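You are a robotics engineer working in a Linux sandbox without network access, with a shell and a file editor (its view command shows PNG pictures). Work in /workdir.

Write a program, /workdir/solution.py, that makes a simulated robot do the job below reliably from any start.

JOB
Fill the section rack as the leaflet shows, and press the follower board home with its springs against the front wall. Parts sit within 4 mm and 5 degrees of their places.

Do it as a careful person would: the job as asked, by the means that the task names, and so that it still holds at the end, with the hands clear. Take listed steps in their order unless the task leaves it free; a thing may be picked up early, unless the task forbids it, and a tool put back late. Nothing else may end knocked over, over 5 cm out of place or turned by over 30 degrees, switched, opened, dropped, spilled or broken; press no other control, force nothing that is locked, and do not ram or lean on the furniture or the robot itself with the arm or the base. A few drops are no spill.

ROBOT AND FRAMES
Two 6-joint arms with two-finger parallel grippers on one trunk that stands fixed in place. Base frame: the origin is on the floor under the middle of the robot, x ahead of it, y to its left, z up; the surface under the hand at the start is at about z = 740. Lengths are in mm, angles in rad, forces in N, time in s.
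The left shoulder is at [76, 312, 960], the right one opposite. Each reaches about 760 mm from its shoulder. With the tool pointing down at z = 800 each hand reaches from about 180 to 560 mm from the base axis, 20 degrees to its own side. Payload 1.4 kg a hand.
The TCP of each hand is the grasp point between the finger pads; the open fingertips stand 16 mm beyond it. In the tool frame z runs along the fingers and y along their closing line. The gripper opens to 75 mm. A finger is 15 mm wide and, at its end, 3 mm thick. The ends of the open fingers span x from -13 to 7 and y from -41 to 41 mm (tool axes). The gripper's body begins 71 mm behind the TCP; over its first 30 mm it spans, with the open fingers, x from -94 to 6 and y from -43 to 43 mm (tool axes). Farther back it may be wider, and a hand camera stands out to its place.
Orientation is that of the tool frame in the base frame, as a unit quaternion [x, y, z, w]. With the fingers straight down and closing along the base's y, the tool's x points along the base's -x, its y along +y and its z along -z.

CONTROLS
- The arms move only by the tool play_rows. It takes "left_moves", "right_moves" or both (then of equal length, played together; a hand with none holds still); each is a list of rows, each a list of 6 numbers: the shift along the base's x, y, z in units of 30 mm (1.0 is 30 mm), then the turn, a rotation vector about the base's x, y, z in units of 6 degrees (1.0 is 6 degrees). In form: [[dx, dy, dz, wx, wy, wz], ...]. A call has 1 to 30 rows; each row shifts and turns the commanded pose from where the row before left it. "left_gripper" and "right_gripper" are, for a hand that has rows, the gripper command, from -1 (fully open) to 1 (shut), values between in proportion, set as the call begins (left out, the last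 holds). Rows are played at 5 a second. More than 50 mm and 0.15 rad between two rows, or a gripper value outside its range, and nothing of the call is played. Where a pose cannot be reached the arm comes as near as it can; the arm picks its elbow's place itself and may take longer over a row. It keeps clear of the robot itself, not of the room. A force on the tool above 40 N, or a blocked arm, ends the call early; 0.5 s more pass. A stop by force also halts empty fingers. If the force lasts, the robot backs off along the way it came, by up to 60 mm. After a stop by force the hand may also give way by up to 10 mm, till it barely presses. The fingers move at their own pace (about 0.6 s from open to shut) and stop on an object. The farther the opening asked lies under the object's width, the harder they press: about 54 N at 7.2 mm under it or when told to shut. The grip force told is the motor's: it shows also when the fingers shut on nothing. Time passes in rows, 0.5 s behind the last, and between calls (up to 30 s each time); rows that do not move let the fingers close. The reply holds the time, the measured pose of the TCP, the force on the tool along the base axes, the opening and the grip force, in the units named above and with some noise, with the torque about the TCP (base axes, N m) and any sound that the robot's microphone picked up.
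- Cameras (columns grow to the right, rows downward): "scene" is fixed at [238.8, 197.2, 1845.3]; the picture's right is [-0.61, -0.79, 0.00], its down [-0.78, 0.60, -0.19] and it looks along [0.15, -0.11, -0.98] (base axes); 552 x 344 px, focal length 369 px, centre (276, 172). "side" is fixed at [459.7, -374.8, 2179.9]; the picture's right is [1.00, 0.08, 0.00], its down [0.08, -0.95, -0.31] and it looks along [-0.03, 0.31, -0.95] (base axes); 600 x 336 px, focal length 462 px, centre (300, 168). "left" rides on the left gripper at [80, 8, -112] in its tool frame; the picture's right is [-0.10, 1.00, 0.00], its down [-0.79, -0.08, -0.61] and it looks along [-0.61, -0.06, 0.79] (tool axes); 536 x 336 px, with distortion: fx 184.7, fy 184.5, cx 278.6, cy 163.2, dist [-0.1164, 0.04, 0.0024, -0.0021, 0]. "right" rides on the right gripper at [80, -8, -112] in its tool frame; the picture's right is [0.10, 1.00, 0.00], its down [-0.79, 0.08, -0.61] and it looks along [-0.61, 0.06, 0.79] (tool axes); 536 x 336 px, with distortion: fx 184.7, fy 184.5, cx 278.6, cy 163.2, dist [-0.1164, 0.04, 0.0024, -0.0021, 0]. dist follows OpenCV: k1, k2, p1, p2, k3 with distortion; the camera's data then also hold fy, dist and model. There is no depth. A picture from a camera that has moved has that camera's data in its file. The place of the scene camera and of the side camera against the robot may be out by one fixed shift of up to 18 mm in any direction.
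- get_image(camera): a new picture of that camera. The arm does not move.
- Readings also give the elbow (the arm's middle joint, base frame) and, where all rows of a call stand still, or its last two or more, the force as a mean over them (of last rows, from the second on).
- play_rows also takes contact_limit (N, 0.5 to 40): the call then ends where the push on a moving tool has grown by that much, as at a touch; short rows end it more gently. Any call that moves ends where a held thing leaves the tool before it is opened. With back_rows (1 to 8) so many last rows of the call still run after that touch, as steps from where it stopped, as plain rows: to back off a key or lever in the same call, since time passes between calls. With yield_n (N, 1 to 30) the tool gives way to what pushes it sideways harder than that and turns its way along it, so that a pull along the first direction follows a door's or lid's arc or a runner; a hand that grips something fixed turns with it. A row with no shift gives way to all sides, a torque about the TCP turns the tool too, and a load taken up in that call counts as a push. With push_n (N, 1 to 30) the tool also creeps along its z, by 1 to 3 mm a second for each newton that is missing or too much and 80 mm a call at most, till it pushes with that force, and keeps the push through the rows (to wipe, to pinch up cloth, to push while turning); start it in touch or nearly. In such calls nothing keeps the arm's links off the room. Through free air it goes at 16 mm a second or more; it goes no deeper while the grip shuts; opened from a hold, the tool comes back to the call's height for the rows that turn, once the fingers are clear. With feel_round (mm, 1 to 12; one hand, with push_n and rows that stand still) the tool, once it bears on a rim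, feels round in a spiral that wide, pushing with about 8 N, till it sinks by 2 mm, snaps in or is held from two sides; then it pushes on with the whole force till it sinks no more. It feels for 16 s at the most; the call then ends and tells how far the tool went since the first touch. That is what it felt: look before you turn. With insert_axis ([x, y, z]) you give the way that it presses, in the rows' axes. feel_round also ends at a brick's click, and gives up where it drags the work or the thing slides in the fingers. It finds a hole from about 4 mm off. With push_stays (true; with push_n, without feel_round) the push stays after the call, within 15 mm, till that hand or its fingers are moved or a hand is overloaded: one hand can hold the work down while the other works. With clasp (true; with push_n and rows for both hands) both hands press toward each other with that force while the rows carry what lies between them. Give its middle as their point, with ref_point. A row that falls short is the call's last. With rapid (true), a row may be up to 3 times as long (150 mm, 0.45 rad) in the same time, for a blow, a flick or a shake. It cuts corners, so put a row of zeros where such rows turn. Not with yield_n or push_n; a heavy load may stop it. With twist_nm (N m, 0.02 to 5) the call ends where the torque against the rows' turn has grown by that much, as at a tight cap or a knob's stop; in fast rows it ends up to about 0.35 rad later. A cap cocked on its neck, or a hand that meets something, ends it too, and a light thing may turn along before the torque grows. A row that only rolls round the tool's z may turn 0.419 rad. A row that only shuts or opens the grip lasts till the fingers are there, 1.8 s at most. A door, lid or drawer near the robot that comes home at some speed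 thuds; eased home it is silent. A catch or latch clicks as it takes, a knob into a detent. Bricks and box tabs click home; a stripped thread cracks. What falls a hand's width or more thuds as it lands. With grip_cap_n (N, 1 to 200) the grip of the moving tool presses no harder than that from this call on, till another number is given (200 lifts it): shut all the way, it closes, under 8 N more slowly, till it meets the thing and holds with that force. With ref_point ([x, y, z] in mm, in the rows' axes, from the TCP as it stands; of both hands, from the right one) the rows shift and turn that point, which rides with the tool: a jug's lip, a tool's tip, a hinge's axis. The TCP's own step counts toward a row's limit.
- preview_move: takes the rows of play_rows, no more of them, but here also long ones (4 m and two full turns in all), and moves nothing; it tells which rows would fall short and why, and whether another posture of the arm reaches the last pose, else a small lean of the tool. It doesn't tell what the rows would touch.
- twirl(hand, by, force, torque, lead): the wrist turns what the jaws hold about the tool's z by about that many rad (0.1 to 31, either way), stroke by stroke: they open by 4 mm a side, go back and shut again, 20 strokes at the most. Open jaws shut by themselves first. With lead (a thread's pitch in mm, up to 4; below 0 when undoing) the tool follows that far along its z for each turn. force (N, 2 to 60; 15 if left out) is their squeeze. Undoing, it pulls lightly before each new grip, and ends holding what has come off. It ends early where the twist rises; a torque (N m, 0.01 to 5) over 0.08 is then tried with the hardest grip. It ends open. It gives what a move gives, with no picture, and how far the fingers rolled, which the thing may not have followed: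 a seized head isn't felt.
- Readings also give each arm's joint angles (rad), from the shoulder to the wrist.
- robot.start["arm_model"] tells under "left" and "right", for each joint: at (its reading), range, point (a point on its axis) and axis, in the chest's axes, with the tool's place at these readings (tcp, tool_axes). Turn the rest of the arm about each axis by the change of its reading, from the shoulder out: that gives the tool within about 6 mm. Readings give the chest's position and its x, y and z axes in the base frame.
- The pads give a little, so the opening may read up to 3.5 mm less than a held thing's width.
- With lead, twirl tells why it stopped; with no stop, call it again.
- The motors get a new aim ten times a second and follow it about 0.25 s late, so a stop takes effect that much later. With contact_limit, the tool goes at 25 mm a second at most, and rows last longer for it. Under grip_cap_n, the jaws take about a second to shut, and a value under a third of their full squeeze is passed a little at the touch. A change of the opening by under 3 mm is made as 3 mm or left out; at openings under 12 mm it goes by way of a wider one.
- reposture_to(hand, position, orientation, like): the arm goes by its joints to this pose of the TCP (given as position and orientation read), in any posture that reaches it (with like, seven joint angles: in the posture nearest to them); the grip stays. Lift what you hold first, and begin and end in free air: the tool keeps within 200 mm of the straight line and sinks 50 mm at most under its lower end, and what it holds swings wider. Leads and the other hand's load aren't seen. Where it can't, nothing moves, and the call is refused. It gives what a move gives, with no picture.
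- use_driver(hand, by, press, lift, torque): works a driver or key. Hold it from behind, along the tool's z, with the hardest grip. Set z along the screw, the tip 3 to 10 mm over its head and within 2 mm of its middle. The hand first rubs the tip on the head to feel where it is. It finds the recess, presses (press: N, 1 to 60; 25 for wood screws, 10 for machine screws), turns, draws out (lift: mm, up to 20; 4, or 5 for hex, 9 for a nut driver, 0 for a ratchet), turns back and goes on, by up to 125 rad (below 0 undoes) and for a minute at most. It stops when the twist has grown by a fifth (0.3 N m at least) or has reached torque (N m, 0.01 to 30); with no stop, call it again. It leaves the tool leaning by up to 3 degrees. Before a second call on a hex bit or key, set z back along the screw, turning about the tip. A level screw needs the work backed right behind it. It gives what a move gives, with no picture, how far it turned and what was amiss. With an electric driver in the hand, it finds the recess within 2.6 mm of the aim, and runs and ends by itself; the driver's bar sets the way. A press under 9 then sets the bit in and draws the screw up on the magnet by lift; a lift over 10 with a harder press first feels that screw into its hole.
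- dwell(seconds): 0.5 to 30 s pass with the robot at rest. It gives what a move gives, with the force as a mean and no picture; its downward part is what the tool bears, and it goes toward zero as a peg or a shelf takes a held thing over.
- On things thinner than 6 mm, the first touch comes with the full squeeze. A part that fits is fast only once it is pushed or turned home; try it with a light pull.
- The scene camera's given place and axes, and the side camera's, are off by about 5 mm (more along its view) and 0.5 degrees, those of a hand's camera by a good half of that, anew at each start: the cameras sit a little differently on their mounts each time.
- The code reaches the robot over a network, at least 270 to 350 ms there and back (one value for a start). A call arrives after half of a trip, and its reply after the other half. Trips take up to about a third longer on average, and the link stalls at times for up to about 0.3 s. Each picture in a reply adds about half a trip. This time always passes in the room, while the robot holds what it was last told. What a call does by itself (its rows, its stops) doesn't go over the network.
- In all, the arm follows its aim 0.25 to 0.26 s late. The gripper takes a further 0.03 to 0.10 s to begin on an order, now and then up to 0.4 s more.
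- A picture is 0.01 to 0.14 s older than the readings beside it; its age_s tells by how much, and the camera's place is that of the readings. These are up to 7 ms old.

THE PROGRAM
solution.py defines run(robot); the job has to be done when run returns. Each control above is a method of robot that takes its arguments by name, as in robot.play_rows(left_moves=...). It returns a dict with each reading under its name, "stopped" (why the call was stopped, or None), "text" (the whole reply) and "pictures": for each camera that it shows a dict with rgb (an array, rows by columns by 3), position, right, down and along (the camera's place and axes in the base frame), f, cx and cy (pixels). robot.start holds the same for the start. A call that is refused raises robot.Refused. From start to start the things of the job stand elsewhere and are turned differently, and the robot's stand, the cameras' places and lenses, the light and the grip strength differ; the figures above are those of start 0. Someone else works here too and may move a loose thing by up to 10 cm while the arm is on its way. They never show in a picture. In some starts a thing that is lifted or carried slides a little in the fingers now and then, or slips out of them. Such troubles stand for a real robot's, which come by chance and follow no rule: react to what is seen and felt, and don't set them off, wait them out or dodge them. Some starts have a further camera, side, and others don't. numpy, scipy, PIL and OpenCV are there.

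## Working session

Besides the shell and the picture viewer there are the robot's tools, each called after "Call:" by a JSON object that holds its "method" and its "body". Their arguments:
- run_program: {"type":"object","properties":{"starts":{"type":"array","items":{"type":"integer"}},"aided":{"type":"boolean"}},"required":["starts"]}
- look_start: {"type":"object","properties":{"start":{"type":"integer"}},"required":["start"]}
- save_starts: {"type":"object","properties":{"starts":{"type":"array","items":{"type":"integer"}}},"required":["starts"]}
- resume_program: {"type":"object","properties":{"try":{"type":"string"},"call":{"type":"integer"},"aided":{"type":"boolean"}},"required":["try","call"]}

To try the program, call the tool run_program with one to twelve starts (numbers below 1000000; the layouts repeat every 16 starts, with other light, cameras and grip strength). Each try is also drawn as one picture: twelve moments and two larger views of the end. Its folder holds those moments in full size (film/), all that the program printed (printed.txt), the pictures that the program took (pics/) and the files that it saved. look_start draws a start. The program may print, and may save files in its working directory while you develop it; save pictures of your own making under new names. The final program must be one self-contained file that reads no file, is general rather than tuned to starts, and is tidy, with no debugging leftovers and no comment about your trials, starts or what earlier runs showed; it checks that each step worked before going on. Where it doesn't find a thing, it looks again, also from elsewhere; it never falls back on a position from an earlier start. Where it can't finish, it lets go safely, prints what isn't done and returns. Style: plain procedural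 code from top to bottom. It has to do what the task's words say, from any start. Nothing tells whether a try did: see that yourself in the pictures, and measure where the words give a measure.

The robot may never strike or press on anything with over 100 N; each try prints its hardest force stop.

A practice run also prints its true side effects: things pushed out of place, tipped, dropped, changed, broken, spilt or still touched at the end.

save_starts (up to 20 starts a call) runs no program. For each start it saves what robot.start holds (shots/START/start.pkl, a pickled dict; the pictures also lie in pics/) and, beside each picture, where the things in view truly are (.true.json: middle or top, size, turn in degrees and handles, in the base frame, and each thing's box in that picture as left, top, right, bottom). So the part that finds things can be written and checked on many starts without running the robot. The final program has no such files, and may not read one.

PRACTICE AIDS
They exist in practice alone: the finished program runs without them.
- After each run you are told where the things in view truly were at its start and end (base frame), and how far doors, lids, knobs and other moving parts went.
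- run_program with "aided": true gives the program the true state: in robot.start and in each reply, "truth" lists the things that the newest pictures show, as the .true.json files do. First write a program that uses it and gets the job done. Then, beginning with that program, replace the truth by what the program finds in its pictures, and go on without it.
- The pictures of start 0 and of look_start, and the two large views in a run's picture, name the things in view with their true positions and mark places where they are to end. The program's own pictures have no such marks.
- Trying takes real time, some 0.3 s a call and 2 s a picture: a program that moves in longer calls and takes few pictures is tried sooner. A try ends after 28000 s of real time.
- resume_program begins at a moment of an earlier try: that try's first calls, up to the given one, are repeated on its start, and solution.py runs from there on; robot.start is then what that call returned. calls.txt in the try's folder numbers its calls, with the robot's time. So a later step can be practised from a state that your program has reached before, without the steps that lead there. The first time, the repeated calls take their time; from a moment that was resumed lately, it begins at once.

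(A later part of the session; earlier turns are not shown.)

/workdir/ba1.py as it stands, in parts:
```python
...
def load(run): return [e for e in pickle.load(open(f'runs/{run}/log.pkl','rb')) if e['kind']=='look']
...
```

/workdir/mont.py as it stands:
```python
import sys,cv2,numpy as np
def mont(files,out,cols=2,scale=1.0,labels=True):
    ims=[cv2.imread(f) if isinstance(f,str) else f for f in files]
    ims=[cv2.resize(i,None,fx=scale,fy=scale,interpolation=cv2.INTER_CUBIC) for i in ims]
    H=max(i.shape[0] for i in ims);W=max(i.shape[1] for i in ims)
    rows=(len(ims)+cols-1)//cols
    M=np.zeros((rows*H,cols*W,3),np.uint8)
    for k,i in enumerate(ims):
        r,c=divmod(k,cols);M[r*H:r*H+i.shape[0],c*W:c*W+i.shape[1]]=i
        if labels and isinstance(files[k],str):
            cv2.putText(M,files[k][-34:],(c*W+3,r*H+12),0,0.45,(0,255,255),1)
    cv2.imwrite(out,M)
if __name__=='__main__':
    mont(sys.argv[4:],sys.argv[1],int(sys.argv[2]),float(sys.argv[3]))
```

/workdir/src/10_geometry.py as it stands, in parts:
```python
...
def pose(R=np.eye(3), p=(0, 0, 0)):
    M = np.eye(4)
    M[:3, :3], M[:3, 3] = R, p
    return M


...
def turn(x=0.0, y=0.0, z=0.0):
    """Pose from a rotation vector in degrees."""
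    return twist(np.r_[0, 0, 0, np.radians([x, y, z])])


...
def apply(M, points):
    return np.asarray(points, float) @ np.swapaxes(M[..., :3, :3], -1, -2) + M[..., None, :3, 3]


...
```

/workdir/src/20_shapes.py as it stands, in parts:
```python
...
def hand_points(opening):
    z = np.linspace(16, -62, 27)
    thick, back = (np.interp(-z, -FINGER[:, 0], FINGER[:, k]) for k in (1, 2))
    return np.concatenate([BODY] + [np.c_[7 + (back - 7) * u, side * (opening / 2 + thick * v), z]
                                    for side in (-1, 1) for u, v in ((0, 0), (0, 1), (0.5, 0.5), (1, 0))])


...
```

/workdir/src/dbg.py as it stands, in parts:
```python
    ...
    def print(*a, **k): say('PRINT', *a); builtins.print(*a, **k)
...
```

```bash
cd /workdir; cat runs/022_start13/out.txt | cut -c1-400; cat > t38.py <<'EOF'
from core import *
T,op,out=pickle.load(open('runs/022_start13/probe.pkl','rb'))
R=[]
for h,d,w,row,why in out:
    if 'other arm' not in why: continue
    f=(row-0.5)/30; M=dict(T); M[h]=pose(turn(*w*f)[:3,:3]@T[h][:3,:3],T[h][:3,3]+d*f)
    A=apply(M['left'],hand_points(op['left'])); B=apply(M['right'],hand_points(75))
    dd,k=cKDTree(A).query(B); i=dd.argmin()
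    R.append((dd.min(),h,row,hand_points(op['left'])[k[i]].round(),hand_points(75)[i].round()))
for r in sorted(R,key=lambda r:-r[0])[::3]: print('%.0f'%r[0],*r[1:])
EOF
python3 t38.py
```

```text
right hand would fall short: row 2, 3, 4, 5, 6, 7, 8, 9, 10, 11, 12, 13, 14, 15, 16, 17, 18, 19, 20, 21, 22, 23, 24, 25, 26, 27, 28, 29, 30 (row 2: the arm would meet the other arm; short by 7.0 mm and 0.035 rad; no clear posture reaches the last pose from here)
71 left 1 [ -80.   36. -162.] [-3. 38. 16.]
69 left 3 [ -94.    9. -101.] [ 7. 40. 16.]
69 left 2 [ -94.    9. -101.] [ 7. 40. 16.]
69 left 2 [ -94.    9. -101.] [ 7. 40. 16.]
68 left 2 [ -94.    9. -101.] [ 7. 40. 16.]
68 right 2 [ -80.   36. -162.] [-3. 38. 16.]
67 right 2 [ -80.   36. -162.] [-3. 38. 16.]
67 right 2 [ -80.   36. -162.] [-3. 38. 16.]
67 left 2 [ -94.   28. -101.] [ 7. 40. 16.]
66 right 2 [ -80.   36. -162.] [-3. 38. 16.]
66 right 2 [ -94.   28. -101.] [ 7. 40. 16.]
66 left 2 [ -94.    9. -101.] [ 7. 40. 16.]
66 right 2 [ -94.   28. -101.] [ 7. 40. 16.]
65 right 3 [ -80.   36. -162.] [-3. 38. 16.]
65 right 3 [ -94.   28. -101.] [ 7. 40. 16.]
65 right 2 [ -80.   36. -162.] [-3. 38. 16.]
65 right 2 [ -80.   36. -162.] [-3. 38. 16.]
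65 right 3 [ -80.   36. -162.] [-3. 38. 16.]
64 left 2 [ -80.   36. -162.] [-3. 38. 16.]
64 right 2 [ -80.   36. -162.] [-3. 38. 16.]
64 right 3 [ -80.   36. -162.] [-3. 38. 16.]
64 right 2 [ -80.   36. -162.] [-3. 38. 16.]
64 right 2 [ -80.   36. -162.] [-3. 38. 16.]
63 left 2 [ -80.   36. -162.] [-3. 38. 16.]
63 left 2 [ -80.   36. -162.] [-3. 38. 16.]
63 left 2 [ -94.   28. -101.] [ 7. 40. 16.]
63 right 2 [ -80.   36. -162.] [-3. 38. 16.]
62 right 2 [ -80.   36. -162.] [-3. 38. 16.]
61 left 3 [ -80.   36. -162.] [-3. 38. 16.]
55 right 7 [ -80.   36. -162.] [-3. 38. 16.]
```

```bash
cd /workdir && ls && wc -l src/*.py && cat build.sh && cat src/0*.py src/10_geometry.py src/20_shapes.py
```

```text
__pycache__
aik.py
ba1.py
ba2.py
ba3.py
ba4.py
ba5.pkl
ba5.py
build.sh
core.py
ex
ex.py
fit5.pkl
kin.py
lib0.py
mont.py
pics
plan_draw.py
runs
shots
solution.py
src
src_old
src_v2
start0
t1.py
t10.py
t11.py
t12.py
t13.py
t14.py
t15.py
t16.py
t17.py
t18.py
t19.py
t2.py
t20.py
t21.py
t22.py
t3.py
t30.py
t31.py
t32.py
t33.py
t34.py
t35.py
t36.py
t37.py
t38.py
t4.py
t5.py
t6.py
t7.py
t8.py
t9.py
v
vis0.py
  182 src/10_geometry.py
  120 src/20_shapes.py
  298 src/30_vision.py
  157 src/35_search.py
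  126 src/40_motion.py
   89 src/50_paths.py
  229 src/60_plan.py
  122 src/65_handle.py
  110 src/70_insert.py
   94 src/80_job.py
  127 src/dbg.py
 1654 total
#!/bin/bash
# dev build: sources + helpers + the given run file
cat /workdir/src/[0-8]*.py /workdir/src/dbg.py "$@" > /workdir/solution.py
python3 -m py_compile /workdir/solution.py
from itertools import product

import cv2
import numpy as np
from scipy.fft import fft2, ifft2
from scipy.ndimage import gaussian_filter
from scipy.spatial import cKDTree
from scipy.spatial.transform import Rotation

HANDS = ('left', 'right')
TABLE = 740.0
DOWN = np.diag([-1.0, 1.0, -1.0, 1.0])


class Trouble(Exception):
    """A step has not worked out."""


def need(condition, otherwise):
    if not condition:
        raise Trouble(otherwise)


# ---------------------------------------------------------------- poses

def pose(R=np.eye(3), p=(0, 0, 0)):
    M = np.eye(4)
    M[:3, :3], M[:3, 3] = R, p
    return M


def shift(x=0.0, y=0.0, z=0.0):
    return pose(p=(x, y, z))


def twist(v):
    """Pose from a shift (mm) and a rotation vector (rad)."""
    return pose(cv2.Rodrigues(np.array(v[3:], float))[0], v[:3])


def turn(x=0.0, y=0.0, z=0.0):
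    """Pose from a rotation vector in degrees."""
    return twist(np.r_[0, 0, 0, np.radians([x, y, z])])


def about(axis, angles):
    """Poses turned about one axis (0, 1 or 2) by angles in rad."""
    M = np.zeros(np.shape(angles) + (4, 4)) + np.eye(4)
    a, b = (axis + 1) % 3, (axis + 2) % 3
    M[..., a, a] = M[..., b, b] = np.cos(angles)
    M[..., b, a], M[..., a, b] = np.sin(angles), -np.sin(angles)
    return M


def untwist(M):
    return np.r_[M[:3, 3], Rotation.from_matrix(M[:3, :3]).as_rotvec()]


def inverse(M):
    return pose(M[:3, :3].T, -M[:3, :3].T @ M[:3, 3])


def carry(M):
    """The matrix that takes a twist in the frame M to the same motion as a twist in M's parent frame."""
    A = np.kron(np.eye(2), M[:3, :3])
    A[:3, 3:] = np.cross(M[:3, 3], M[:3, :3].T).T
    return A


def apply(M, points):
    return np.asarray(points, float) @ np.swapaxes(M[..., :3, :3], -1, -2) + M[..., None, :3, 3]


def spread_of(x, y, z, about_x, about_y, about_z):
    return np.r_[x, y, z, np.radians([about_x, about_y, about_z])]


def yaw_of(M):
    return np.degrees(np.arctan2(M[1, 0], M[0, 0]))


def upright(M, z):
    return shift(M[0, 3], M[1, 3], z) @ turn(z=yaw_of(M))


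def grid(x0, x1, y0, y1, z0, z1, step=20.0):
    axes = [np.linspace(a, b, int(np.ceil((b - a) / step)) + 1) for a, b in ((x0, x1), (y0, y1), (z0, z1))]
    return np.stack(np.meshgrid(*axes), -1).reshape(-1, 3)


def between(A, B, step=10.0):
    """Poses on the straight way from A to B, without A."""
    v = untwist(inverse(A) @ B)
    n = int(max(np.linalg.norm(v[:3]), 200 * np.linalg.norm(v[3:])) / step) + 1
    return np.array([A @ twist(v * k / n) for k in range(1, n + 1)])


# ---------------------------------------------------------------- arms

SIDE = {'left': 1, 'right': -1}
Q_LOW = np.array([-2.583, -1.536, 0.035, -1.536, 0.035, -2.059])
Q_HIGH = np.array([3.019, 2.059, 3.054, 1.536, 3.107, 2.059])
UPPER_ARM, FOREARM, FOREARM_BEND = 264.0, np.hypot(245, 60), np.arctan2(60, 245)
WRIST_LINK, WRIST_TO_TCP = 74.0, np.array([44.0, 0.0, 166.35])


def other(hand):
    return HANDS[hand == 'left']


def shoulder(hand):
    return np.array([60.0, 300.0 * SIDE[hand], 960.0])


def forward(hand, q):
    """Tool poses for joint angles (..., 6)."""
    s, q = SIDE[hand], np.asarray(q, float)
    heading, fore = -s * q[..., 0], q[..., 1] + q[..., 2] - FOREARM_BEND
    lean = np.pi - q[..., 1] - q[..., 2] - q[..., 3]
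    r = 20 + UPPER_ARM * np.sin(q[..., 1]) + FOREARM * np.sin(fore) + WRIST_LINK * np.sin(lean)
    z = UPPER_ARM * np.cos(q[..., 1]) + FOREARM * np.cos(fore) - WRIST_LINK * np.cos(lean)
    M = about(2, heading) @ about(1, -lean) @ about(0, s * (q[..., 4] - np.pi / 2)) @ about(2, s * q[..., 5]) @ DOWN
    M[..., :3, 3] = (np.stack([r * np.cos(heading), r * np.sin(heading), z], -1)
                     + shoulder(hand) + M[..., :3, :3] @ WRIST_TO_TCP)
    return M


def backward(hand, M):
    """Joint angles for tool poses (..., 4, 4); the elbow is past its end where they are too far."""
    s, R = SIDE[hand], M[..., :3, :3]
    w = M[..., :3, 3] - R @ WRIST_TO_TCP - shoulder(hand)
    heading = np.arctan2(w[..., 1], w[..., 0])
    c, n, d = np.cos(heading), np.sin(heading), R[..., 2]
    lean = np.arctan2(d[..., 0] * c + d[..., 1] * n, -d[..., 2])
    r = np.hypot(w[..., 0], w[..., 1]) - 20 - WRIST_LINK * np.sin(lean)
    z = w[..., 2] + WRIST_LINK * np.cos(lean)
    bend = np.arccos(np.clip((r * r + z * z - UPPER_ARM ** 2 - FOREARM ** 2) / (2 * UPPER_ARM * FOREARM), -1, 1))
    q2 = np.arctan2(r, z) - np.arctan2(FOREARM * np.sin(bend), UPPER_ARM + FOREARM * np.cos(bend))
    q3 = np.where(bend > 0.2, bend + FOREARM_BEND, -1.0)
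    q4 = np.pi - lean - q2 - bend - FOREARM_BEND
    q5 = np.pi / 2 + s * np.arcsin(np.clip(d[..., 1] * c - d[..., 0] * n, -1, 1))
    x0 = np.stack([-np.cos(lean) * c, -np.cos(lean) * n, -np.sin(lean)], -1)
    q6 = -s * np.arctan2((np.cross(x0, R[..., 0]) * d).sum(-1), (x0 * R[..., 0]).sum(-1))
    return np.stack([-s * heading, q2, q3, q4, q5, q6], -1)


def slack(q):
    """How far (rad) the joints are from their nearest end."""
    return np.minimum(q - Q_LOW, Q_HIGH - q).min(-1)


def loads(q):
    """The arm's own weight on shoulder, elbow and wrist, each about 1 when stretched out."""
    upper, fore, hand = np.sin(q[..., 1]), np.sin(q[..., 1] + q[..., 2] - 0.15), np.sin(q[..., 1:4].sum(-1))
    return np.stack([0.55 * upper + 0.4 * fore + 0.1 * hand, 0.8 * fore + 0.25 * hand, hand], -1)


# An arm's calibration: where the hand truly is, against what the motors read.
OFFSET, SAG, BASE, MOUNT, TRIM = slice(0, 6), slice(6, 9), slice(9, 15), slice(15, 21), slice(21, 27)
TRIM_SPREAD = spread_of(0.6, 0.6, 0.6, 0.2, 0.2, 0.2)
ARM_SPREAD = np.r_[np.radians([0.6, 0.8, 0.8, 3.5, 2.5, 3.0]), np.radians([0.5] * 3), spread_of(12, 8, 4, 0.4, 0.6, 0.1),
                   spread_of(2, 2, 3, 0.3, 0.3, 0.3), TRIM_SPREAD]


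def joint_error(cal, q):
    error = np.zeros_like(q) + cal[OFFSET]
    error[..., 1:4] += cal[SAG] * (loads(q) - [0.6, 0.7, 0.0])
    return error


def base_of(hand, cal):
    return shift(*shoulder(hand)) @ twist(cal[BASE]) @ shift(*-shoulder(hand))


def true_tool(hand, cal, q):
    return base_of(hand, cal) @ forward(hand, q + joint_error(cal, q)) @ twist(cal[TRIM])


def joints_for(hand, cal, M):
    """Motor angles that put the tool truly at M."""
    q = backward(hand, inverse(base_of(hand, cal)) @ M @ inverse(twist(cal[TRIM])))
    return q - joint_error(cal, q - cal[OFFSET])


# ---------------------------------------------------------------- shapes
# Each thing has its origin in the middle of its foot, x along its length and z up.
# The rack's x runs along the separators and its front wall is at -y. The follower's springs are at its -y.

RACK_HEIGHT, RACK_FLOOR, RACK_INNER = 116.0, 6.0, (109.0, 114.0)
SLOTS = (62.4, 11.0, -40.4)
HALF = {'rack': (121, 125), 'section': (54, 24), 'separator': (113, 1), 'follower': (108, 5), 'stand': (118, 40)}
HEIGHT = {'rack': RACK_HEIGHT, 'section': 108.0, 'separator': 88.0, 'follower': 108.0}
FOOT = {'rack': TABLE, 'section': TABLE, 'separator': TABLE + 8, 'follower': TABLE + 8}
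NOTCH = 19.4
PLAIN, TOP, GROOVE = 0, 1, 2

# A finger from its tip back: z, thickness and the x of its slanted edge, in the tool frame.
FINGER = np.array([(16, 2.5, -3), (0, 6.5, -9), (-20, 12.5, -25), (-40, 20.5, -43), (-52, 24, -60), (-62, 24, -94)])


def box(x0, x1, y0, y1, z0, z1):
    return [(x0, y0, z0), (x1, y1, z1)]


def outline(x, y, z, style):
    """A level rectangle, run so that its inside lies to the left."""
    c = [(-x, -y, z), (x, -y, z), (x, y, z), (-x, y, z)]
    return [(c[k], c[(k + 1) % 4], style) for k in range(4)]


def shape_of(kind):
    """Edges (from, to, style) and solid boxes of a thing."""
    (x, y), h = HALF[kind], HEIGHT[kind]
    edges = outline(x, y, 0, PLAIN) + [((s * x, t * y, 0), (s * x, t * y, h), PLAIN) for s in (-1, 1) for t in (-1, 1)]
    boxes = [box(-x, x, -y, y, 0, h)]
    if kind == 'rack':
        a, b = RACK_INNER
        edges += outline(x, y, h, TOP) + [(q, p, style) for p, q, style in outline(a, b, h, TOP)]
        boxes = [box(-x, -a, -y, y, 0, h), box(a, x, -y, y, 0, h), box(-a, a, -y, -b, 0, h), box(-a, a, b, y, 0, h),
                 box(-14, 14, -b, b, 0, RACK_FLOOR), box(-a, -93, -b, b, 0, RACK_FLOOR), box(93, a, -b, b, 0, RACK_FLOOR)]
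        for s in (-1, 1):
            edges += [((s * 14, -s * b, RACK_FLOOR), (s * 14, s * b, RACK_FLOOR), TOP),
                      ((s * 93, s * b, RACK_FLOOR), (s * 93, -s * b, RACK_FLOOR), TOP),
                      ((16, s * b, 0), (91, s * b, 0), PLAIN), ((-16, s * b, 0), (-91, s * b, 0), PLAIN)]
            edges += [((s * a, slot, 22), (s * a, slot, h - 8), GROOVE) for slot in SLOTS]
    elif kind == 'section':
        edges = [e for e in edges if e[0][0] == e[1][0]]
        boxes = [box(-x, x, -NOTCH, NOTCH, 0, h), box(-x, -46, -y, y, 0, h), box(46, x, -y, y, 0, h)]
        for s in (-1, 1):
            edges += [((s * x, -s * y, h), (s * x, s * y, h), TOP),
                      ((s * 36, s * NOTCH, h), (-s * 36, s * NOTCH, h), TOP),
                      ((s * 53, s * y, h), (s * 47, s * y, h), TOP), ((-s * 47, s * y, h), (-s * 53, s * y, h), TOP),
                      ((s * 36, s * NOTCH, 0), (-s * 36, s * NOTCH, 0), PLAIN)]
    else:
        edges += outline(x, y, h, TOP)
    return edges, boxes


def sampled(kind, step=5.0):
    """Points along the edges of a thing with their directions and styles, and its boxes."""
    edges, boxes = shape_of(kind)
    points, along, styles, numbers = [], [], [], []
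    for number, (p, q, style) in enumerate(edges):
        d = np.subtract(q, p)
        n = max(2, int(np.linalg.norm(d) / step))
        points += [p + d * (k + 0.5) / n for k in range(n)]
        along += [d / np.linalg.norm(d)] * n
        styles += [style] * n
        numbers += [number] * n
    return {'points': np.array(points), 'along': np.array(along), 'style': np.array(styles),
            'edge': np.array(numbers), 'boxes': np.array(boxes, float)}


SHAPES = {kind: sampled(kind) for kind in HEIGHT}


def finger_points(side, opening):
    return np.array([(x, side * (opening / 2 + y), z) for z, thick, back in FINGER
                     for x in (back, 7) for y in (0, thick)], float)


def hand_boxes(opening):
    w = opening / 2
    return np.array([box(-94, 8, -46, 46, -220, -62), box(60, 102, -28, 28, -133, -89), box(-10, 7, -w - 7, w + 7, -5, 16),
                     box(-30, 7, -w - 14, w + 14, -25, -5), box(-62, 7, -w - 24, w + 24, -62, -25)], float)


BODY = np.r_[grid(-94, 8, -46, 46, -101, -62), grid(60, 102, -28, 28, -133, -89), grid(-80, -8, -36, 36, -200, -125, 40)]


def hand_points(opening):
    z = np.linspace(16, -62, 27)
    thick, back = (np.interp(-z, -FINGER[:, 0], FINGER[:, k]) for k in (1, 2))
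    return np.concatenate([BODY] + [np.c_[7 + (back - 7) * u, side * (opening / 2 + thick * v), z]
                                    for side in (-1, 1) for u, v in ((0, 0), (0, 1), (0.5, 0.5), (1, 0))])


def thing_points(kind):
    (x, y), h = HALF[kind], HEIGHT[kind]
    return grid(-x, x, -y, y, 0, h, 15.0)


def foot_points(kind):
    x, y = HALF[kind]
    return grid(-x, x, -y, y, 0, 0, 15.0)


def clearance(points, solids):
    """Least distance of points (..., n, 3) from the table and from solids (kind, pose); below 0 inside."""
    least = points[..., 2].min(-1) - TABLE
    for kind, M in solids:
        local = apply(inverse(M), points)
        for low, high in SHAPES[kind]['boxes']:
            out = np.abs(local - (low + high) / 2) - (high - low) / 2
            least = np.minimum(least, (np.linalg.norm(np.maximum(out, 0), axis=-1) + np.minimum(out.max(-1), 0)).min(-1))
    return least


def gap(points, kind, M):
    """Least level distance of points (..., n, 3) from the ground that a thing covers."""
    out = np.abs(apply(inverse(M), points)[..., :2]) - HALF[kind]
    return np.linalg.norm(np.maximum(out, 0), axis=-1).min(-1)cat: 'src/0*.py': No such file or directory
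```

```bash
cd /workdir && cat src/30_vision.py src/35_search.py
```

```text
# ---------------------------------------------------------------- pictures

def project(view, X):
    """Pixels of points in the camera's frame, and their derivatives by those points."""
    z = np.maximum(X[:, 2], 1.0)
    x, y = X[:, 0] / z, X[:, 1] / z
    k1, k2, p1, p2, k3 = view['dist']
    r2 = np.minimum(x * x + y * y, 9.0)
    g, dg = 1 + r2 * (k1 + r2 * (k2 + r2 * k3)), 2 * (k1 + r2 * (2 * k2 + 3 * r2 * k3))
    uv = np.c_[x * g + 2 * p1 * x * y + p2 * (r2 + 2 * x * x), y * g + p1 * (r2 + 2 * y * y) + 2 * p2 * x * y]
    a, b, c = g + dg * x * x, dg * x * y, g + dg * y * y
    D = np.stack([np.c_[a, b, -a * x - b * y], np.c_[b, c, -b * x - c * y]], 1) / z[:, None, None]
    return uv * view['focal'] + view['centre'], D * view['focal'][:, None]


def camera_of(picture):
    axes = np.array([picture['right'], picture['down'], picture['along']]).T
    return pose(Rotation.from_matrix(axes).as_matrix(), picture['position'])


def smoothed(rgb):
    image = cv2.GaussianBlur(rgb.astype(np.float32), (0, 0), 0.6)
    return image * (190 / np.percentile(image, 97))


def make_view(W, hand, picture):
    """A hand camera's picture with the arms' joints and the pixels that its own gripper leaves free."""
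    joints = dict(W['joints'])
    joints[hand] = backward(hand, camera_of(picture) @ inverse(W['mount'][hand]))
    view = {'hand': hand, 'joints': joints, 'opening': dict(W['opening']), 'rgb': picture['rgb'],
            'image': smoothed(picture['rgb']), 'dist': picture['dist'], 'focal': np.array([picture['f'], picture['fy']]),
            'centre': np.array([picture['cx'], picture['cy']]) - 0.5}
    free = np.ones(view['image'].shape[:2], np.uint8)
    body = [(x, y, z) for x in (-40, 8) for y in (-46, 46) for z in (-62, -125)]
    to_camera = inverse(W['mount'][hand] @ twist(W['cal'][hand][MOUNT]))
    for points in (finger_points(-1, W['opening'][hand]), finger_points(1, W['opening'][hand]), body):
        uv = project(view, apply(to_camera, points))[0]
        cv2.fillConvexPoly(free, cv2.convexHull(np.round(uv).astype(np.int32)), 0)
    view['free'] = cv2.erode(free, np.ones((7, 7), np.uint8), borderValue=0)
    return view


def is_free(view, uv):
    rows, columns = view['free'].shape
    return view['free'][np.clip(uv[:, 1], 0, rows - 1).astype(int), np.clip(uv[:, 0], 0, columns - 1).astype(int)] > 0


def is_hidden(points, eye, solids, beyond=1.0):
    """Which rays from the eye meet one of the solids (boxes, pose) before they reach their points."""
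    hidden = np.zeros(len(points), bool)
    for boxes, M in solids:
        back = inverse(M)
        start = apply(back, [eye])
        ray = (apply(back, points) - start + 1e-9).T[:, None]
        t0, t1 = (boxes[:, 0] + 0.2 - start).T[..., None] / ray, (boxes[:, 1] - 0.2 - start).T[..., None] / ray
        enter, leave = np.minimum(t0, t1).max(0), np.maximum(t0, t1).min(0)
        hidden |= ((enter < leave) & (leave > 0) & (enter < beyond)).any(0)
    return hidden


def find_edges(view, uv, normal, style, reach):
    """Offset (px) of the likeliest picture edge along each normal, and a weight for it."""
    steps = np.arange(-np.ceil(reach.max()) - 2.5, np.ceil(reach.max()) + 2.6, 0.5)
    colour = 0
    for aside in (-1.2, 0, 1.2):
        xy = uv[:, None] + normal[:, None] * steps[:, None] + aside * (normal[:, ::-1] * [1, -1])[:, None]
        xy = xy.astype(np.float32)
        colour = colour + cv2.remap(view['image'], xy[..., 0], xy[..., 1], cv2.INTER_LINEAR,
                                    borderMode=cv2.BORDER_REPLICATE) / 3
    change = colour[:, 6:-2] - colour[:, 2:-6]
    strength = np.linalg.norm(change, axis=2)
    strength = np.where(((style == TOP) & (reach > 3))[:, None] & (change[..., 0] > 0), 0.25 * strength, strength)
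    groove = 1.5 * (colour[:, :-8, 0] + colour[:, 8:, 0] - 2 * colour[:, 4:-4, 0])
    strength = np.where((style == GROOVE)[:, None], np.maximum(groove, 0), strength)
    steps = steps[5:-5]
    before, here, after = strength[:, :-2], strength[:, 1:-1], strength[:, 2:]
    score = ((here >= before) & (here > after) & (np.abs(steps) <= reach[:, None])) * np.minimum(here, 40)
    score = score * np.exp(-(steps / reach[:, None]) ** 2)
    at = np.arange(len(uv)), score.argmax(1)
    fine = 0.25 * (before[at] - after[at]) / np.minimum(before[at] - 2 * here[at] + after[at], -1e-6)
    return steps[at[1]] + np.clip(fine, -0.25, 0.25), np.clip((here[at] - 5) / 14, 0, 1) * (score[at] > 0)


# ---------------------------------------------------------------- the estimate of arms and things
# One Kalman filter holds both arms' calibrations and the poses of all things. A held thing's pose is
# kept in its tool's frame.

ARM_AT = {'left': slice(0, 27), 'right': slice(27, 54)}


def standing(kind, mm, degrees):
    """How unsure the pose of a thing is that stands on the table or in its stand."""
    sway = {'separator': 1.5, 'follower': 0.8}.get(kind, 0.05)
    return spread_of(mm, mm, 0.1, sway, 0.05, degrees)


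def unsettle(W, things, frame, spread):
    """Allow for these things having moved together, by a twist of a frame given beside their poses."""
    A = np.zeros((len(W['cov']), 6))
    for thing in things:
        A[thing['at']] = carry(inverse(thing['pose']) @ frame) * spread
    W['cov'] = W['cov'] + A @ A.T


def put_at(W, thing, M, spread, frame=None):
    """Forget what was known of a thing's pose."""
    thing['pose'] = M
    W['cov'][thing['at'], :] = W['cov'][:, thing['at']] = 0
    unsettle(W, [thing], M if frame is None else frame, spread)


def add_thing(W, kind, M, spread):
    n = len(W['cov'])
    W['cov'] = np.pad(W['cov'], (0, 6))
    thing = {'at': slice(n, n + 6), 'kind': kind, 'hand': None, 'place': None, 'seen': (0, 0.0)}
    put_at(W, thing, M, spread)
    W['things'].append(thing)
    return thing


def forget(W, things):
    kept = [t for t in W['things'] if t not in things]
    at = np.r_[tuple(ARM_AT.values()) + tuple(t['at'] for t in kept)]
    W['things'], W['cov'] = kept, W['cov'][np.ix_(at, at)]
    for number, thing in enumerate(kept):
        thing['at'] = slice(54 + 6 * number, 60 + 6 * number)


def rack_of(W):
    return W['things'][0]


def held_by(W, hand):
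    return next((t for t in W['things'] if t['hand'] == hand), None)


def placed(W):
    return [t for t in W['things'] if t['place'] is not None]


def loose(W):
    return [t for t in W['things'][1:] if t['place'] is None and not t['hand']]


def moved_to(W, thing, M, spread):
    """Note that a standing thing is now at about M. The rack takes its parts along."""
    things = [thing] + placed(W) * (thing['kind'] == 'rack')
    motion = twist(untwist(M @ inverse(thing['pose'])))
    for t in things:
        t['pose'] = motion @ t['pose']
    unsettle(W, things, M, spread)


def tool_of(W, hand):
    return true_tool(hand, W['cal'][hand], W['joints'][hand])


def pose_of(W, thing):
    return tool_of(W, thing['hand']) @ thing['pose'] if thing['hand'] else thing['pose']


def eye_of(W, view):
    hand = view['hand']
    cal = W['cal'][hand]
    return true_tool(hand, cal, view['joints'][hand]) @ W['mount'][hand] @ twist(cal[MOUNT])


def tool_slopes(hand, cal, q):
    """The tool's twist in its own frame per unit of each calibration value."""
    moved = inverse(true_tool(hand, cal, q)) @ np.array([true_tool(hand, cal + d, q) for d in np.eye(len(cal)) * 1e-5])
    return np.c_[moved[:, :3, 3], moved[:, 2, 1], moved[:, 0, 2], moved[:, 1, 0]].T / 1e-5


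def slopes_in(M, points, pull):
    """Change of pull . point per twist of the frame M, for points that ride in it."""
    local = pull @ M[:3, :3]
    return np.c_[local, np.cross(apply(inverse(M), points), local)]


def edge_points(W, view, things, dx):
    """The edge points of things that a view should show, with the estimate moved by dx."""
    hand = view['hand']
    if 'slopes' not in view:
        view['slopes'] = {h: tool_slopes(h, W['cal'][h], view['joints'][h]) for h in HANDS}
    cal = {h: W['cal'][h] + dx[ARM_AT[h]] for h in HANDS}
    tools = {h: true_tool(h, cal[h], view['joints'][h]) for h in HANDS}
    eye = tools[hand] @ W['mount'][hand] @ twist(cal[hand][MOUNT])
    poses = {id(t): tools.get(t['hand'], np.eye(4)) @ t['pose'] @ twist(dx[t['at']]) for t in W['things']}
    frames = [poses[id(t)] for t in things]
    shapes = [SHAPES[t['kind']] for t in things]
    owner = np.repeat(np.arange(len(things)), [len(shape['edge']) for shape in shapes])
    points = np.concatenate([apply(M, shape['points']) for M, shape in zip(frames, shapes)])
    along = np.concatenate([shape['along'] @ M[:3, :3].T for M, shape in zip(frames, shapes)])
    style, edge = (np.concatenate([shape[key] for shape in shapes]) for key in ('style', 'edge'))
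    X = apply(inverse(eye), points)
    uv, D = project(view, X)
    tangent = np.einsum('nij,nj->ni', D, along @ eye[:3, :3])
    length = np.linalg.norm(tangent, axis=1)
    keep = (X[:, 2] > 20) & (length > 0.15) & is_free(view, uv)
    solids = [(SHAPES[t['kind']]['boxes'], poses[id(t)]) for t in W['things']]
    solids += [(hand_boxes(view['opening'][h]), tools[h]) for h in HANDS if h != hand]
    keep[keep] = ~is_hidden(points[keep], eye[:3, 3], solids)
    for number, t in enumerate(things):
        if t['kind'] == 'separator':
            # of a thin board's twin edges only the outline counts
            mine = keep & (owner == number)
            keep[mine] = ~is_hidden(points[mine], eye[:3, 3], [(shapes[number]['boxes'], frames[number])], np.inf)
    points, owner = points[keep], owner[keep]
    normal = tangent[keep, ::-1] * [-1, 1] / length[keep, None]
    pull = np.einsum('ni,nij->nj', normal, D[keep]) @ eye[:3, :3].T
    J = np.zeros((len(points), len(dx)))
    J[:, ARM_AT[hand]] = -slopes_in(tools[hand], points, pull) @ view['slopes'][hand]
    J[:, ARM_AT[hand]][:, MOUNT] = -slopes_in(eye, points, pull)
    for number, t in enumerate(things):
        mine, carrier = owner == number, t['hand']
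        if carrier:
            J[mine, ARM_AT[carrier]] += slopes_in(tools[carrier], points[mine], pull[mine]) @ view['slopes'][carrier]
        J[mine, t['at']] = slopes_in(frames[number], points[mine], pull[mine])
    return uv[keep], normal, style[keep], J, owner, edge[keep]


def fit(W, views, things, dx, reaches):
    """Move the estimate until the things' edges lie on those of the views.

    Returns the move, the new covariance, and each thing's count of points and share of matched ones."""
    prior = np.linalg.inv(W['cov'])
    for limit in reaches:
        rows = []
        for view in views:
            uv, normal, style, J, owner, edge = edge_points(W, view, things, dx)
            if len(uv):
                doubt = np.sqrt(((J @ W['cov']) * J).sum(1))
                reach = np.clip(3 * doubt + 1, 2, limit)
                offset, weight = find_edges(view, uv, normal, style, reach)
                # points of one edge share their errors
                _, group, size = np.unique(owner * 100 + edge, return_inverse=True, return_counts=True)
                rows.append((J, offset, weight, owner, reach, 1 / (0.25 + 0.06 * size[group])))
        if not rows:
            return dx, W['cov'], [(0, 0.0)] * len(things)
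        J, offset, weight, owner, reach, trust = (np.concatenate(column) for column in zip(*rows))
        step = np.zeros_like(dx)
        for _ in range(4):
            w = trust * weight / (1 + ((offset - J @ step) / (reach / 3)) ** 2)
            information = prior + J.T @ (J * w[:, None])
            step = np.linalg.solve(information, J.T @ (w * offset) - prior @ dx)
        dx = dx + step
    match = np.minimum(2 * weight, 1) * np.exp(-(offset - J @ step) ** 2)
    seen = [(int((owner == k).sum()), match[owner == k].sum() / max(1, (owner == k).sum())) for k in range(len(things))]
    return dx, np.linalg.inv(information), seen


def age_trims(W, joints):
    """The small remainder of an arm's calibration holds only near the posture where it was seen."""
    for hand in HANDS:
        keep = np.exp(-0.03 - np.linalg.norm(joints[hand] - W['trimmed_at'][hand]) / 0.4)
        at = slice(ARM_AT[hand].start + TRIM.start, ARM_AT[hand].stop)
        W['cal'][hand][TRIM] *= keep
        W['cov'][at, :] *= keep
        W['cov'][:, at] *= keep
        W['cov'][at, at] += np.diag((1 - keep ** 2) * TRIM_SPREAD ** 2)
    W['trimmed_at'] = joints


def merit(seen):
    return sum(count * (share - 0.3) for count, share in seen)


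def is_seen(thing, least=0.45):
    count, share = thing['seen']
    return count >= 15 and share > least


def update(W, views, things, tries=1):
    """Take views of one moment into the estimate. Things that don't show where expected are left out."""
    age_trims(W, views[0]['joints'])
    root = np.linalg.cholesky(W['cov'])
    starts = [root @ W['random'].normal(size=len(root)) * (k > 0) for k in range(tries)]
    dx, cov, seen = max((fit(W, views, things, start, (14, 9, 6, 4, 2.5, 2)) for start in starts),
                        key=lambda result: merit(result[2]))
    for thing, result in zip(things, seen):
        thing['seen'] = result
    good = [t for t in things if is_seen(t)]
    if good:
        dx, cov, _ = fit(W, views, good, dx, (2.5, 2))
        W['cov'] = (cov + cov.T) / 2
        for hand in HANDS:
            W['cal'][hand] += dx[ARM_AT[hand]]
        for thing in W['things']:
            thing['pose'] = thing['pose'] @ twist(dx[thing['at']])
    return merit(seen)


def fork(W):
    """A copy of the estimate to try something on."""
    return dict(W, cal={hand: W['cal'][hand].copy() for hand in HANDS}, cov=W['cov'].copy(),
                things=[dict(thing) for thing in W['things']])


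# ---------------------------------------------------------------- finding things

CELL = 2.0
AREA = np.stack(np.meshgrid(np.arange(100, 868, CELL), np.arange(-640, 640, CELL)), -1)
COUNT = {'separator': 3, 'section': 8, 'follower': 1}
APART = {'rack': (0, 0), 'section': (54, 24), 'separator': (123, 11), 'follower': (118, 15)}


def edge_map(W, views, kind):
    """Edges at the height of a thing's top, summed over views, with their doubled direction as phase.

    A separator's top is a thin light line."""
    points = np.c_[AREA.reshape(-1, 2), np.full(AREA.size // 2, FOOT[kind] + HEIGHT[kind])]
    edges, cover = 0, 0
    for view in views:
        X = apply(inverse(eye_of(W, view)), points)
        uv = project(view, X)[0]
        sharp = np.clip((620 - np.linalg.norm(X, axis=1)) / 200, 0, 1) * (X[:, 2] > 20) * is_free(view, uv)
        uv, sharp = uv.reshape(AREA.shape).astype(np.float32), sharp.reshape(AREA.shape[:2])
        image = cv2.remap(view['image'], uv[..., 0], uv[..., 1], cv2.INTER_LINEAR)
        step = ((cv2.Sobel(image, -1, 1, 0) + 1j * cv2.Sobel(image, -1, 0, 1)) ** 2).sum(-1)
        found = step / (np.abs(step) + 90 ** 2)
        if kind == 'separator':
            red, line = image[..., 0], 0
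            for way in np.exp(1j * np.arange(8) * np.pi / 8):
                sides = [cv2.warpAffine(red, np.c_[np.eye(2), [d * way.real, d * way.imag]], red.shape[::-1]) for d in (-2, 2)]
                line = line + np.maximum(red - np.maximum(*sides), 0) * way ** 2
            found = 0.5 * found + line / (np.abs(line) + 12)
        edges, cover = edges + sharp * found, cover + sharp
    return edges / (cover + 1)


def footprint(kind, M, margin):
    """The cells of the search area that a thing covers."""
    return (np.abs((AREA - M[:2, 3]) @ M[:2, :2]) < np.add(HALF[kind], margin)).all(-1)


def candidates(W, views, kind, count, blur=0.5):
    """The (score, pose) where the top of a further standing thing best matches the views."""
    edges = gaussian_filter(edge_map(W, views, kind), blur).astype(np.complex64)
    for thing in W['things']:
        edges[footprint(thing['kind'], pose_of(W, thing), 4)] = 0
    shape = sampled(kind, CELL)
    top = (shape['style'] == TOP) & (shape['points'][:, 2] == HEIGHT[kind])
    points, along = shape['points'][top], shape['along'][top]
    weight = np.ones(len(points)) / len(points)
    if kind == 'separator':
        # a mere line must end where the board does
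        beyond = np.array([(s * x, 0, 0) for s in (-1, 1) for x in np.arange(120, 160, CELL)])
        points, along = np.r_[points, beyond], np.r_[along, 0 * beyond + [1, 0, 0]]
        weight = np.r_[weight, np.full(len(beyond), -0.7 / len(beyond))]
    edges, best, yaws = fft2(edges), np.zeros(edges.shape), np.zeros(edges.shape)
    for yaw in np.arange(0, 90 if kind == 'rack' else 180, 4 if kind == 'section' else 1.5):
        cells, way = np.round(apply(turn(z=yaw), points) / CELL).astype(int), apply(turn(z=yaw), along)
        template = np.zeros(edges.shape, np.complex64)
        np.add.at(template, (cells[:, 1], cells[:, 0]), -weight * (way[:, 0] + 1j * way[:, 1]) ** 2)
        score = ifft2(edges * np.conj(fft2(template))).real
        best, yaws = np.maximum(best, score), np.where(score > best, yaw, yaws)
    found = []
    for _ in range(count):
        at = np.unravel_index(best.argmax(), best.shape)
        found.append((best[at], shift(*AREA[at], FOOT[kind]) @ turn(z=yaws[at])))
        best[footprint(kind, found[-1][1], APART[kind])] = 0
    return found


def faced_right(W, views, M):
    """The rack's pose or that turned half round, whichever has the slots where the views show them."""
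    results = []
    for angle in (0, 180):
        trial = fork(W)
        rack = add_thing(trial, 'rack', M @ turn(z=angle), standing('rack', 1, 0.3))
        dx, _, seen = fit(trial, views, [rack], np.zeros(len(trial['cov'])), (8, 5, 3, 2.5, 2))
        results.append((merit(seen), angle))
    return max(results)[1]


def find_rack(W, views):
    """Find the rack with cameras that are still far off, and calibrate them on it."""
    seeds = []
    for view in views:
        for _, M in candidates(W, [view], 'rack', 2, 2.0):
            for angle in (0, 90):
                trial = fork(W)
                rack = add_thing(trial, 'rack', M @ turn(z=angle), standing('rack', 40, 5))
                seeds.append((update(trial, [view], [rack]), view, trial))
    _, first, trial = max(seeds, key=lambda seed: seed[0])
    rack, shown = rack_of(trial), set()
    rest = [view for view in views if view is not first]
    rest.sort(key=lambda view: (view['hand'] != first['hand'], -len(edge_points(trial, view, [rack], 0 * trial['cov'][0])[0])))
    for view in rest:
        if update(trial, [view], [rack], 6 if view['hand'] in shown else 24) > 100:
            shown.add(view['hand'])
    if len(shown) < 2:
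        return False
    half_turn = turn(z=faced_right(dict(trial, things=[]), views, rack['pose']))
    put_at(trial, rack, rack['pose'] @ half_turn, standing('rack', 1, 0.3))
    W.update(trial)
    return True


def shown_in(W, views, things):
    """Take views one by one into the estimate, and tell which things any of them shows well."""
    shown = []
    for view in views:
        update(W, [view], things, 2)
        shown += [t for t in things if is_seen(t, 0.6) and t not in shown]
    return shown


def find_rack_again(W, views):
    """Look for the rack at its last place and then all over the table. It may have parts in it."""
    rack = rack_of(W)
    for M in [rack['pose']] + [M for _, M in candidates(dict(W, things=[]), views, 'rack', 3, 1.5)]:
        trial = fork(W)
        M = M @ turn(z=90 * round(yaw_of(inverse(M) @ rack['pose']) / 90))
        moved_to(trial, rack_of(trial), M, standing('rack', 4, 2))
        dx, _, seen = fit(trial, views, [rack_of(trial)], np.zeros(len(W['cov'])), (10, 7, 5, 3, 2.5, 2))
        if seen[0][1] > 0.55:
            moved_to(W, rack, M @ twist(dx[rack['at']]), standing('rack', 2, 1))
            return True
    return False


def spring_sign(W, views, M):
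    """How clearly the views show two dark springs on the -y face of a follower at M; below 0 on a plain face."""
    springs = apply(M, [(x, -13, z) for x in (-66, 66) for z in (55, 65, 75)])
    board = apply(M, [(x, -5.5, z) for x in (-25, 25) for z in (55, 65, 75)])
    solids = [(SHAPES[t['kind']]['boxes'], t['pose']) for t in W['things']]
    ratios = []
    for view in views:
        eye = eye_of(W, view)
        if apply(inverse(M), [eye[:3, 3]])[0, 1] < -60:
            red, shown = [], True
            for points in (springs, board):
                X = apply(inverse(eye), points)
                uv = project(view, X)[0].astype(np.float32)
                red.append(cv2.remap(view['image'], uv[None, :, 0], uv[None, :, 1], cv2.INTER_LINEAR)[0, :, 0])
                shown = shown & (X[:, 2] > 20) & is_free(view, uv) & ~is_hidden(points, eye[:3, 3], solids)
            ratios += list((red[0] / (red[1] + 1))[shown])
    return 0.8 - np.median(ratios) if len(ratios) > 3 else 0.0


def find_parts(W, views):
    """Find anew all parts that aren't in the rack. Returns whether none is missing."""
    forget(W, loose(W))
    for kind, least in (('section', 0.42), ('follower', 0.45), ('separator', 0.3)):
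        missing = COUNT[kind] - sum(t['kind'] == kind for t in W['things'])
        found = [M for score, M in candidates(W, views, kind, missing) if score > least] if missing else []
        if kind == 'follower':
            found = [max(M, M @ turn(z=180), key=lambda N: spring_sign(W, views, N)) for M in found]
        things = [add_thing(W, kind, M, standing(kind, 4, 2)) for M in found]
        if things and kind != 'separator':
            shown_in(W, views, things)
    return len(W['things']) > sum(COUNT.values())
```

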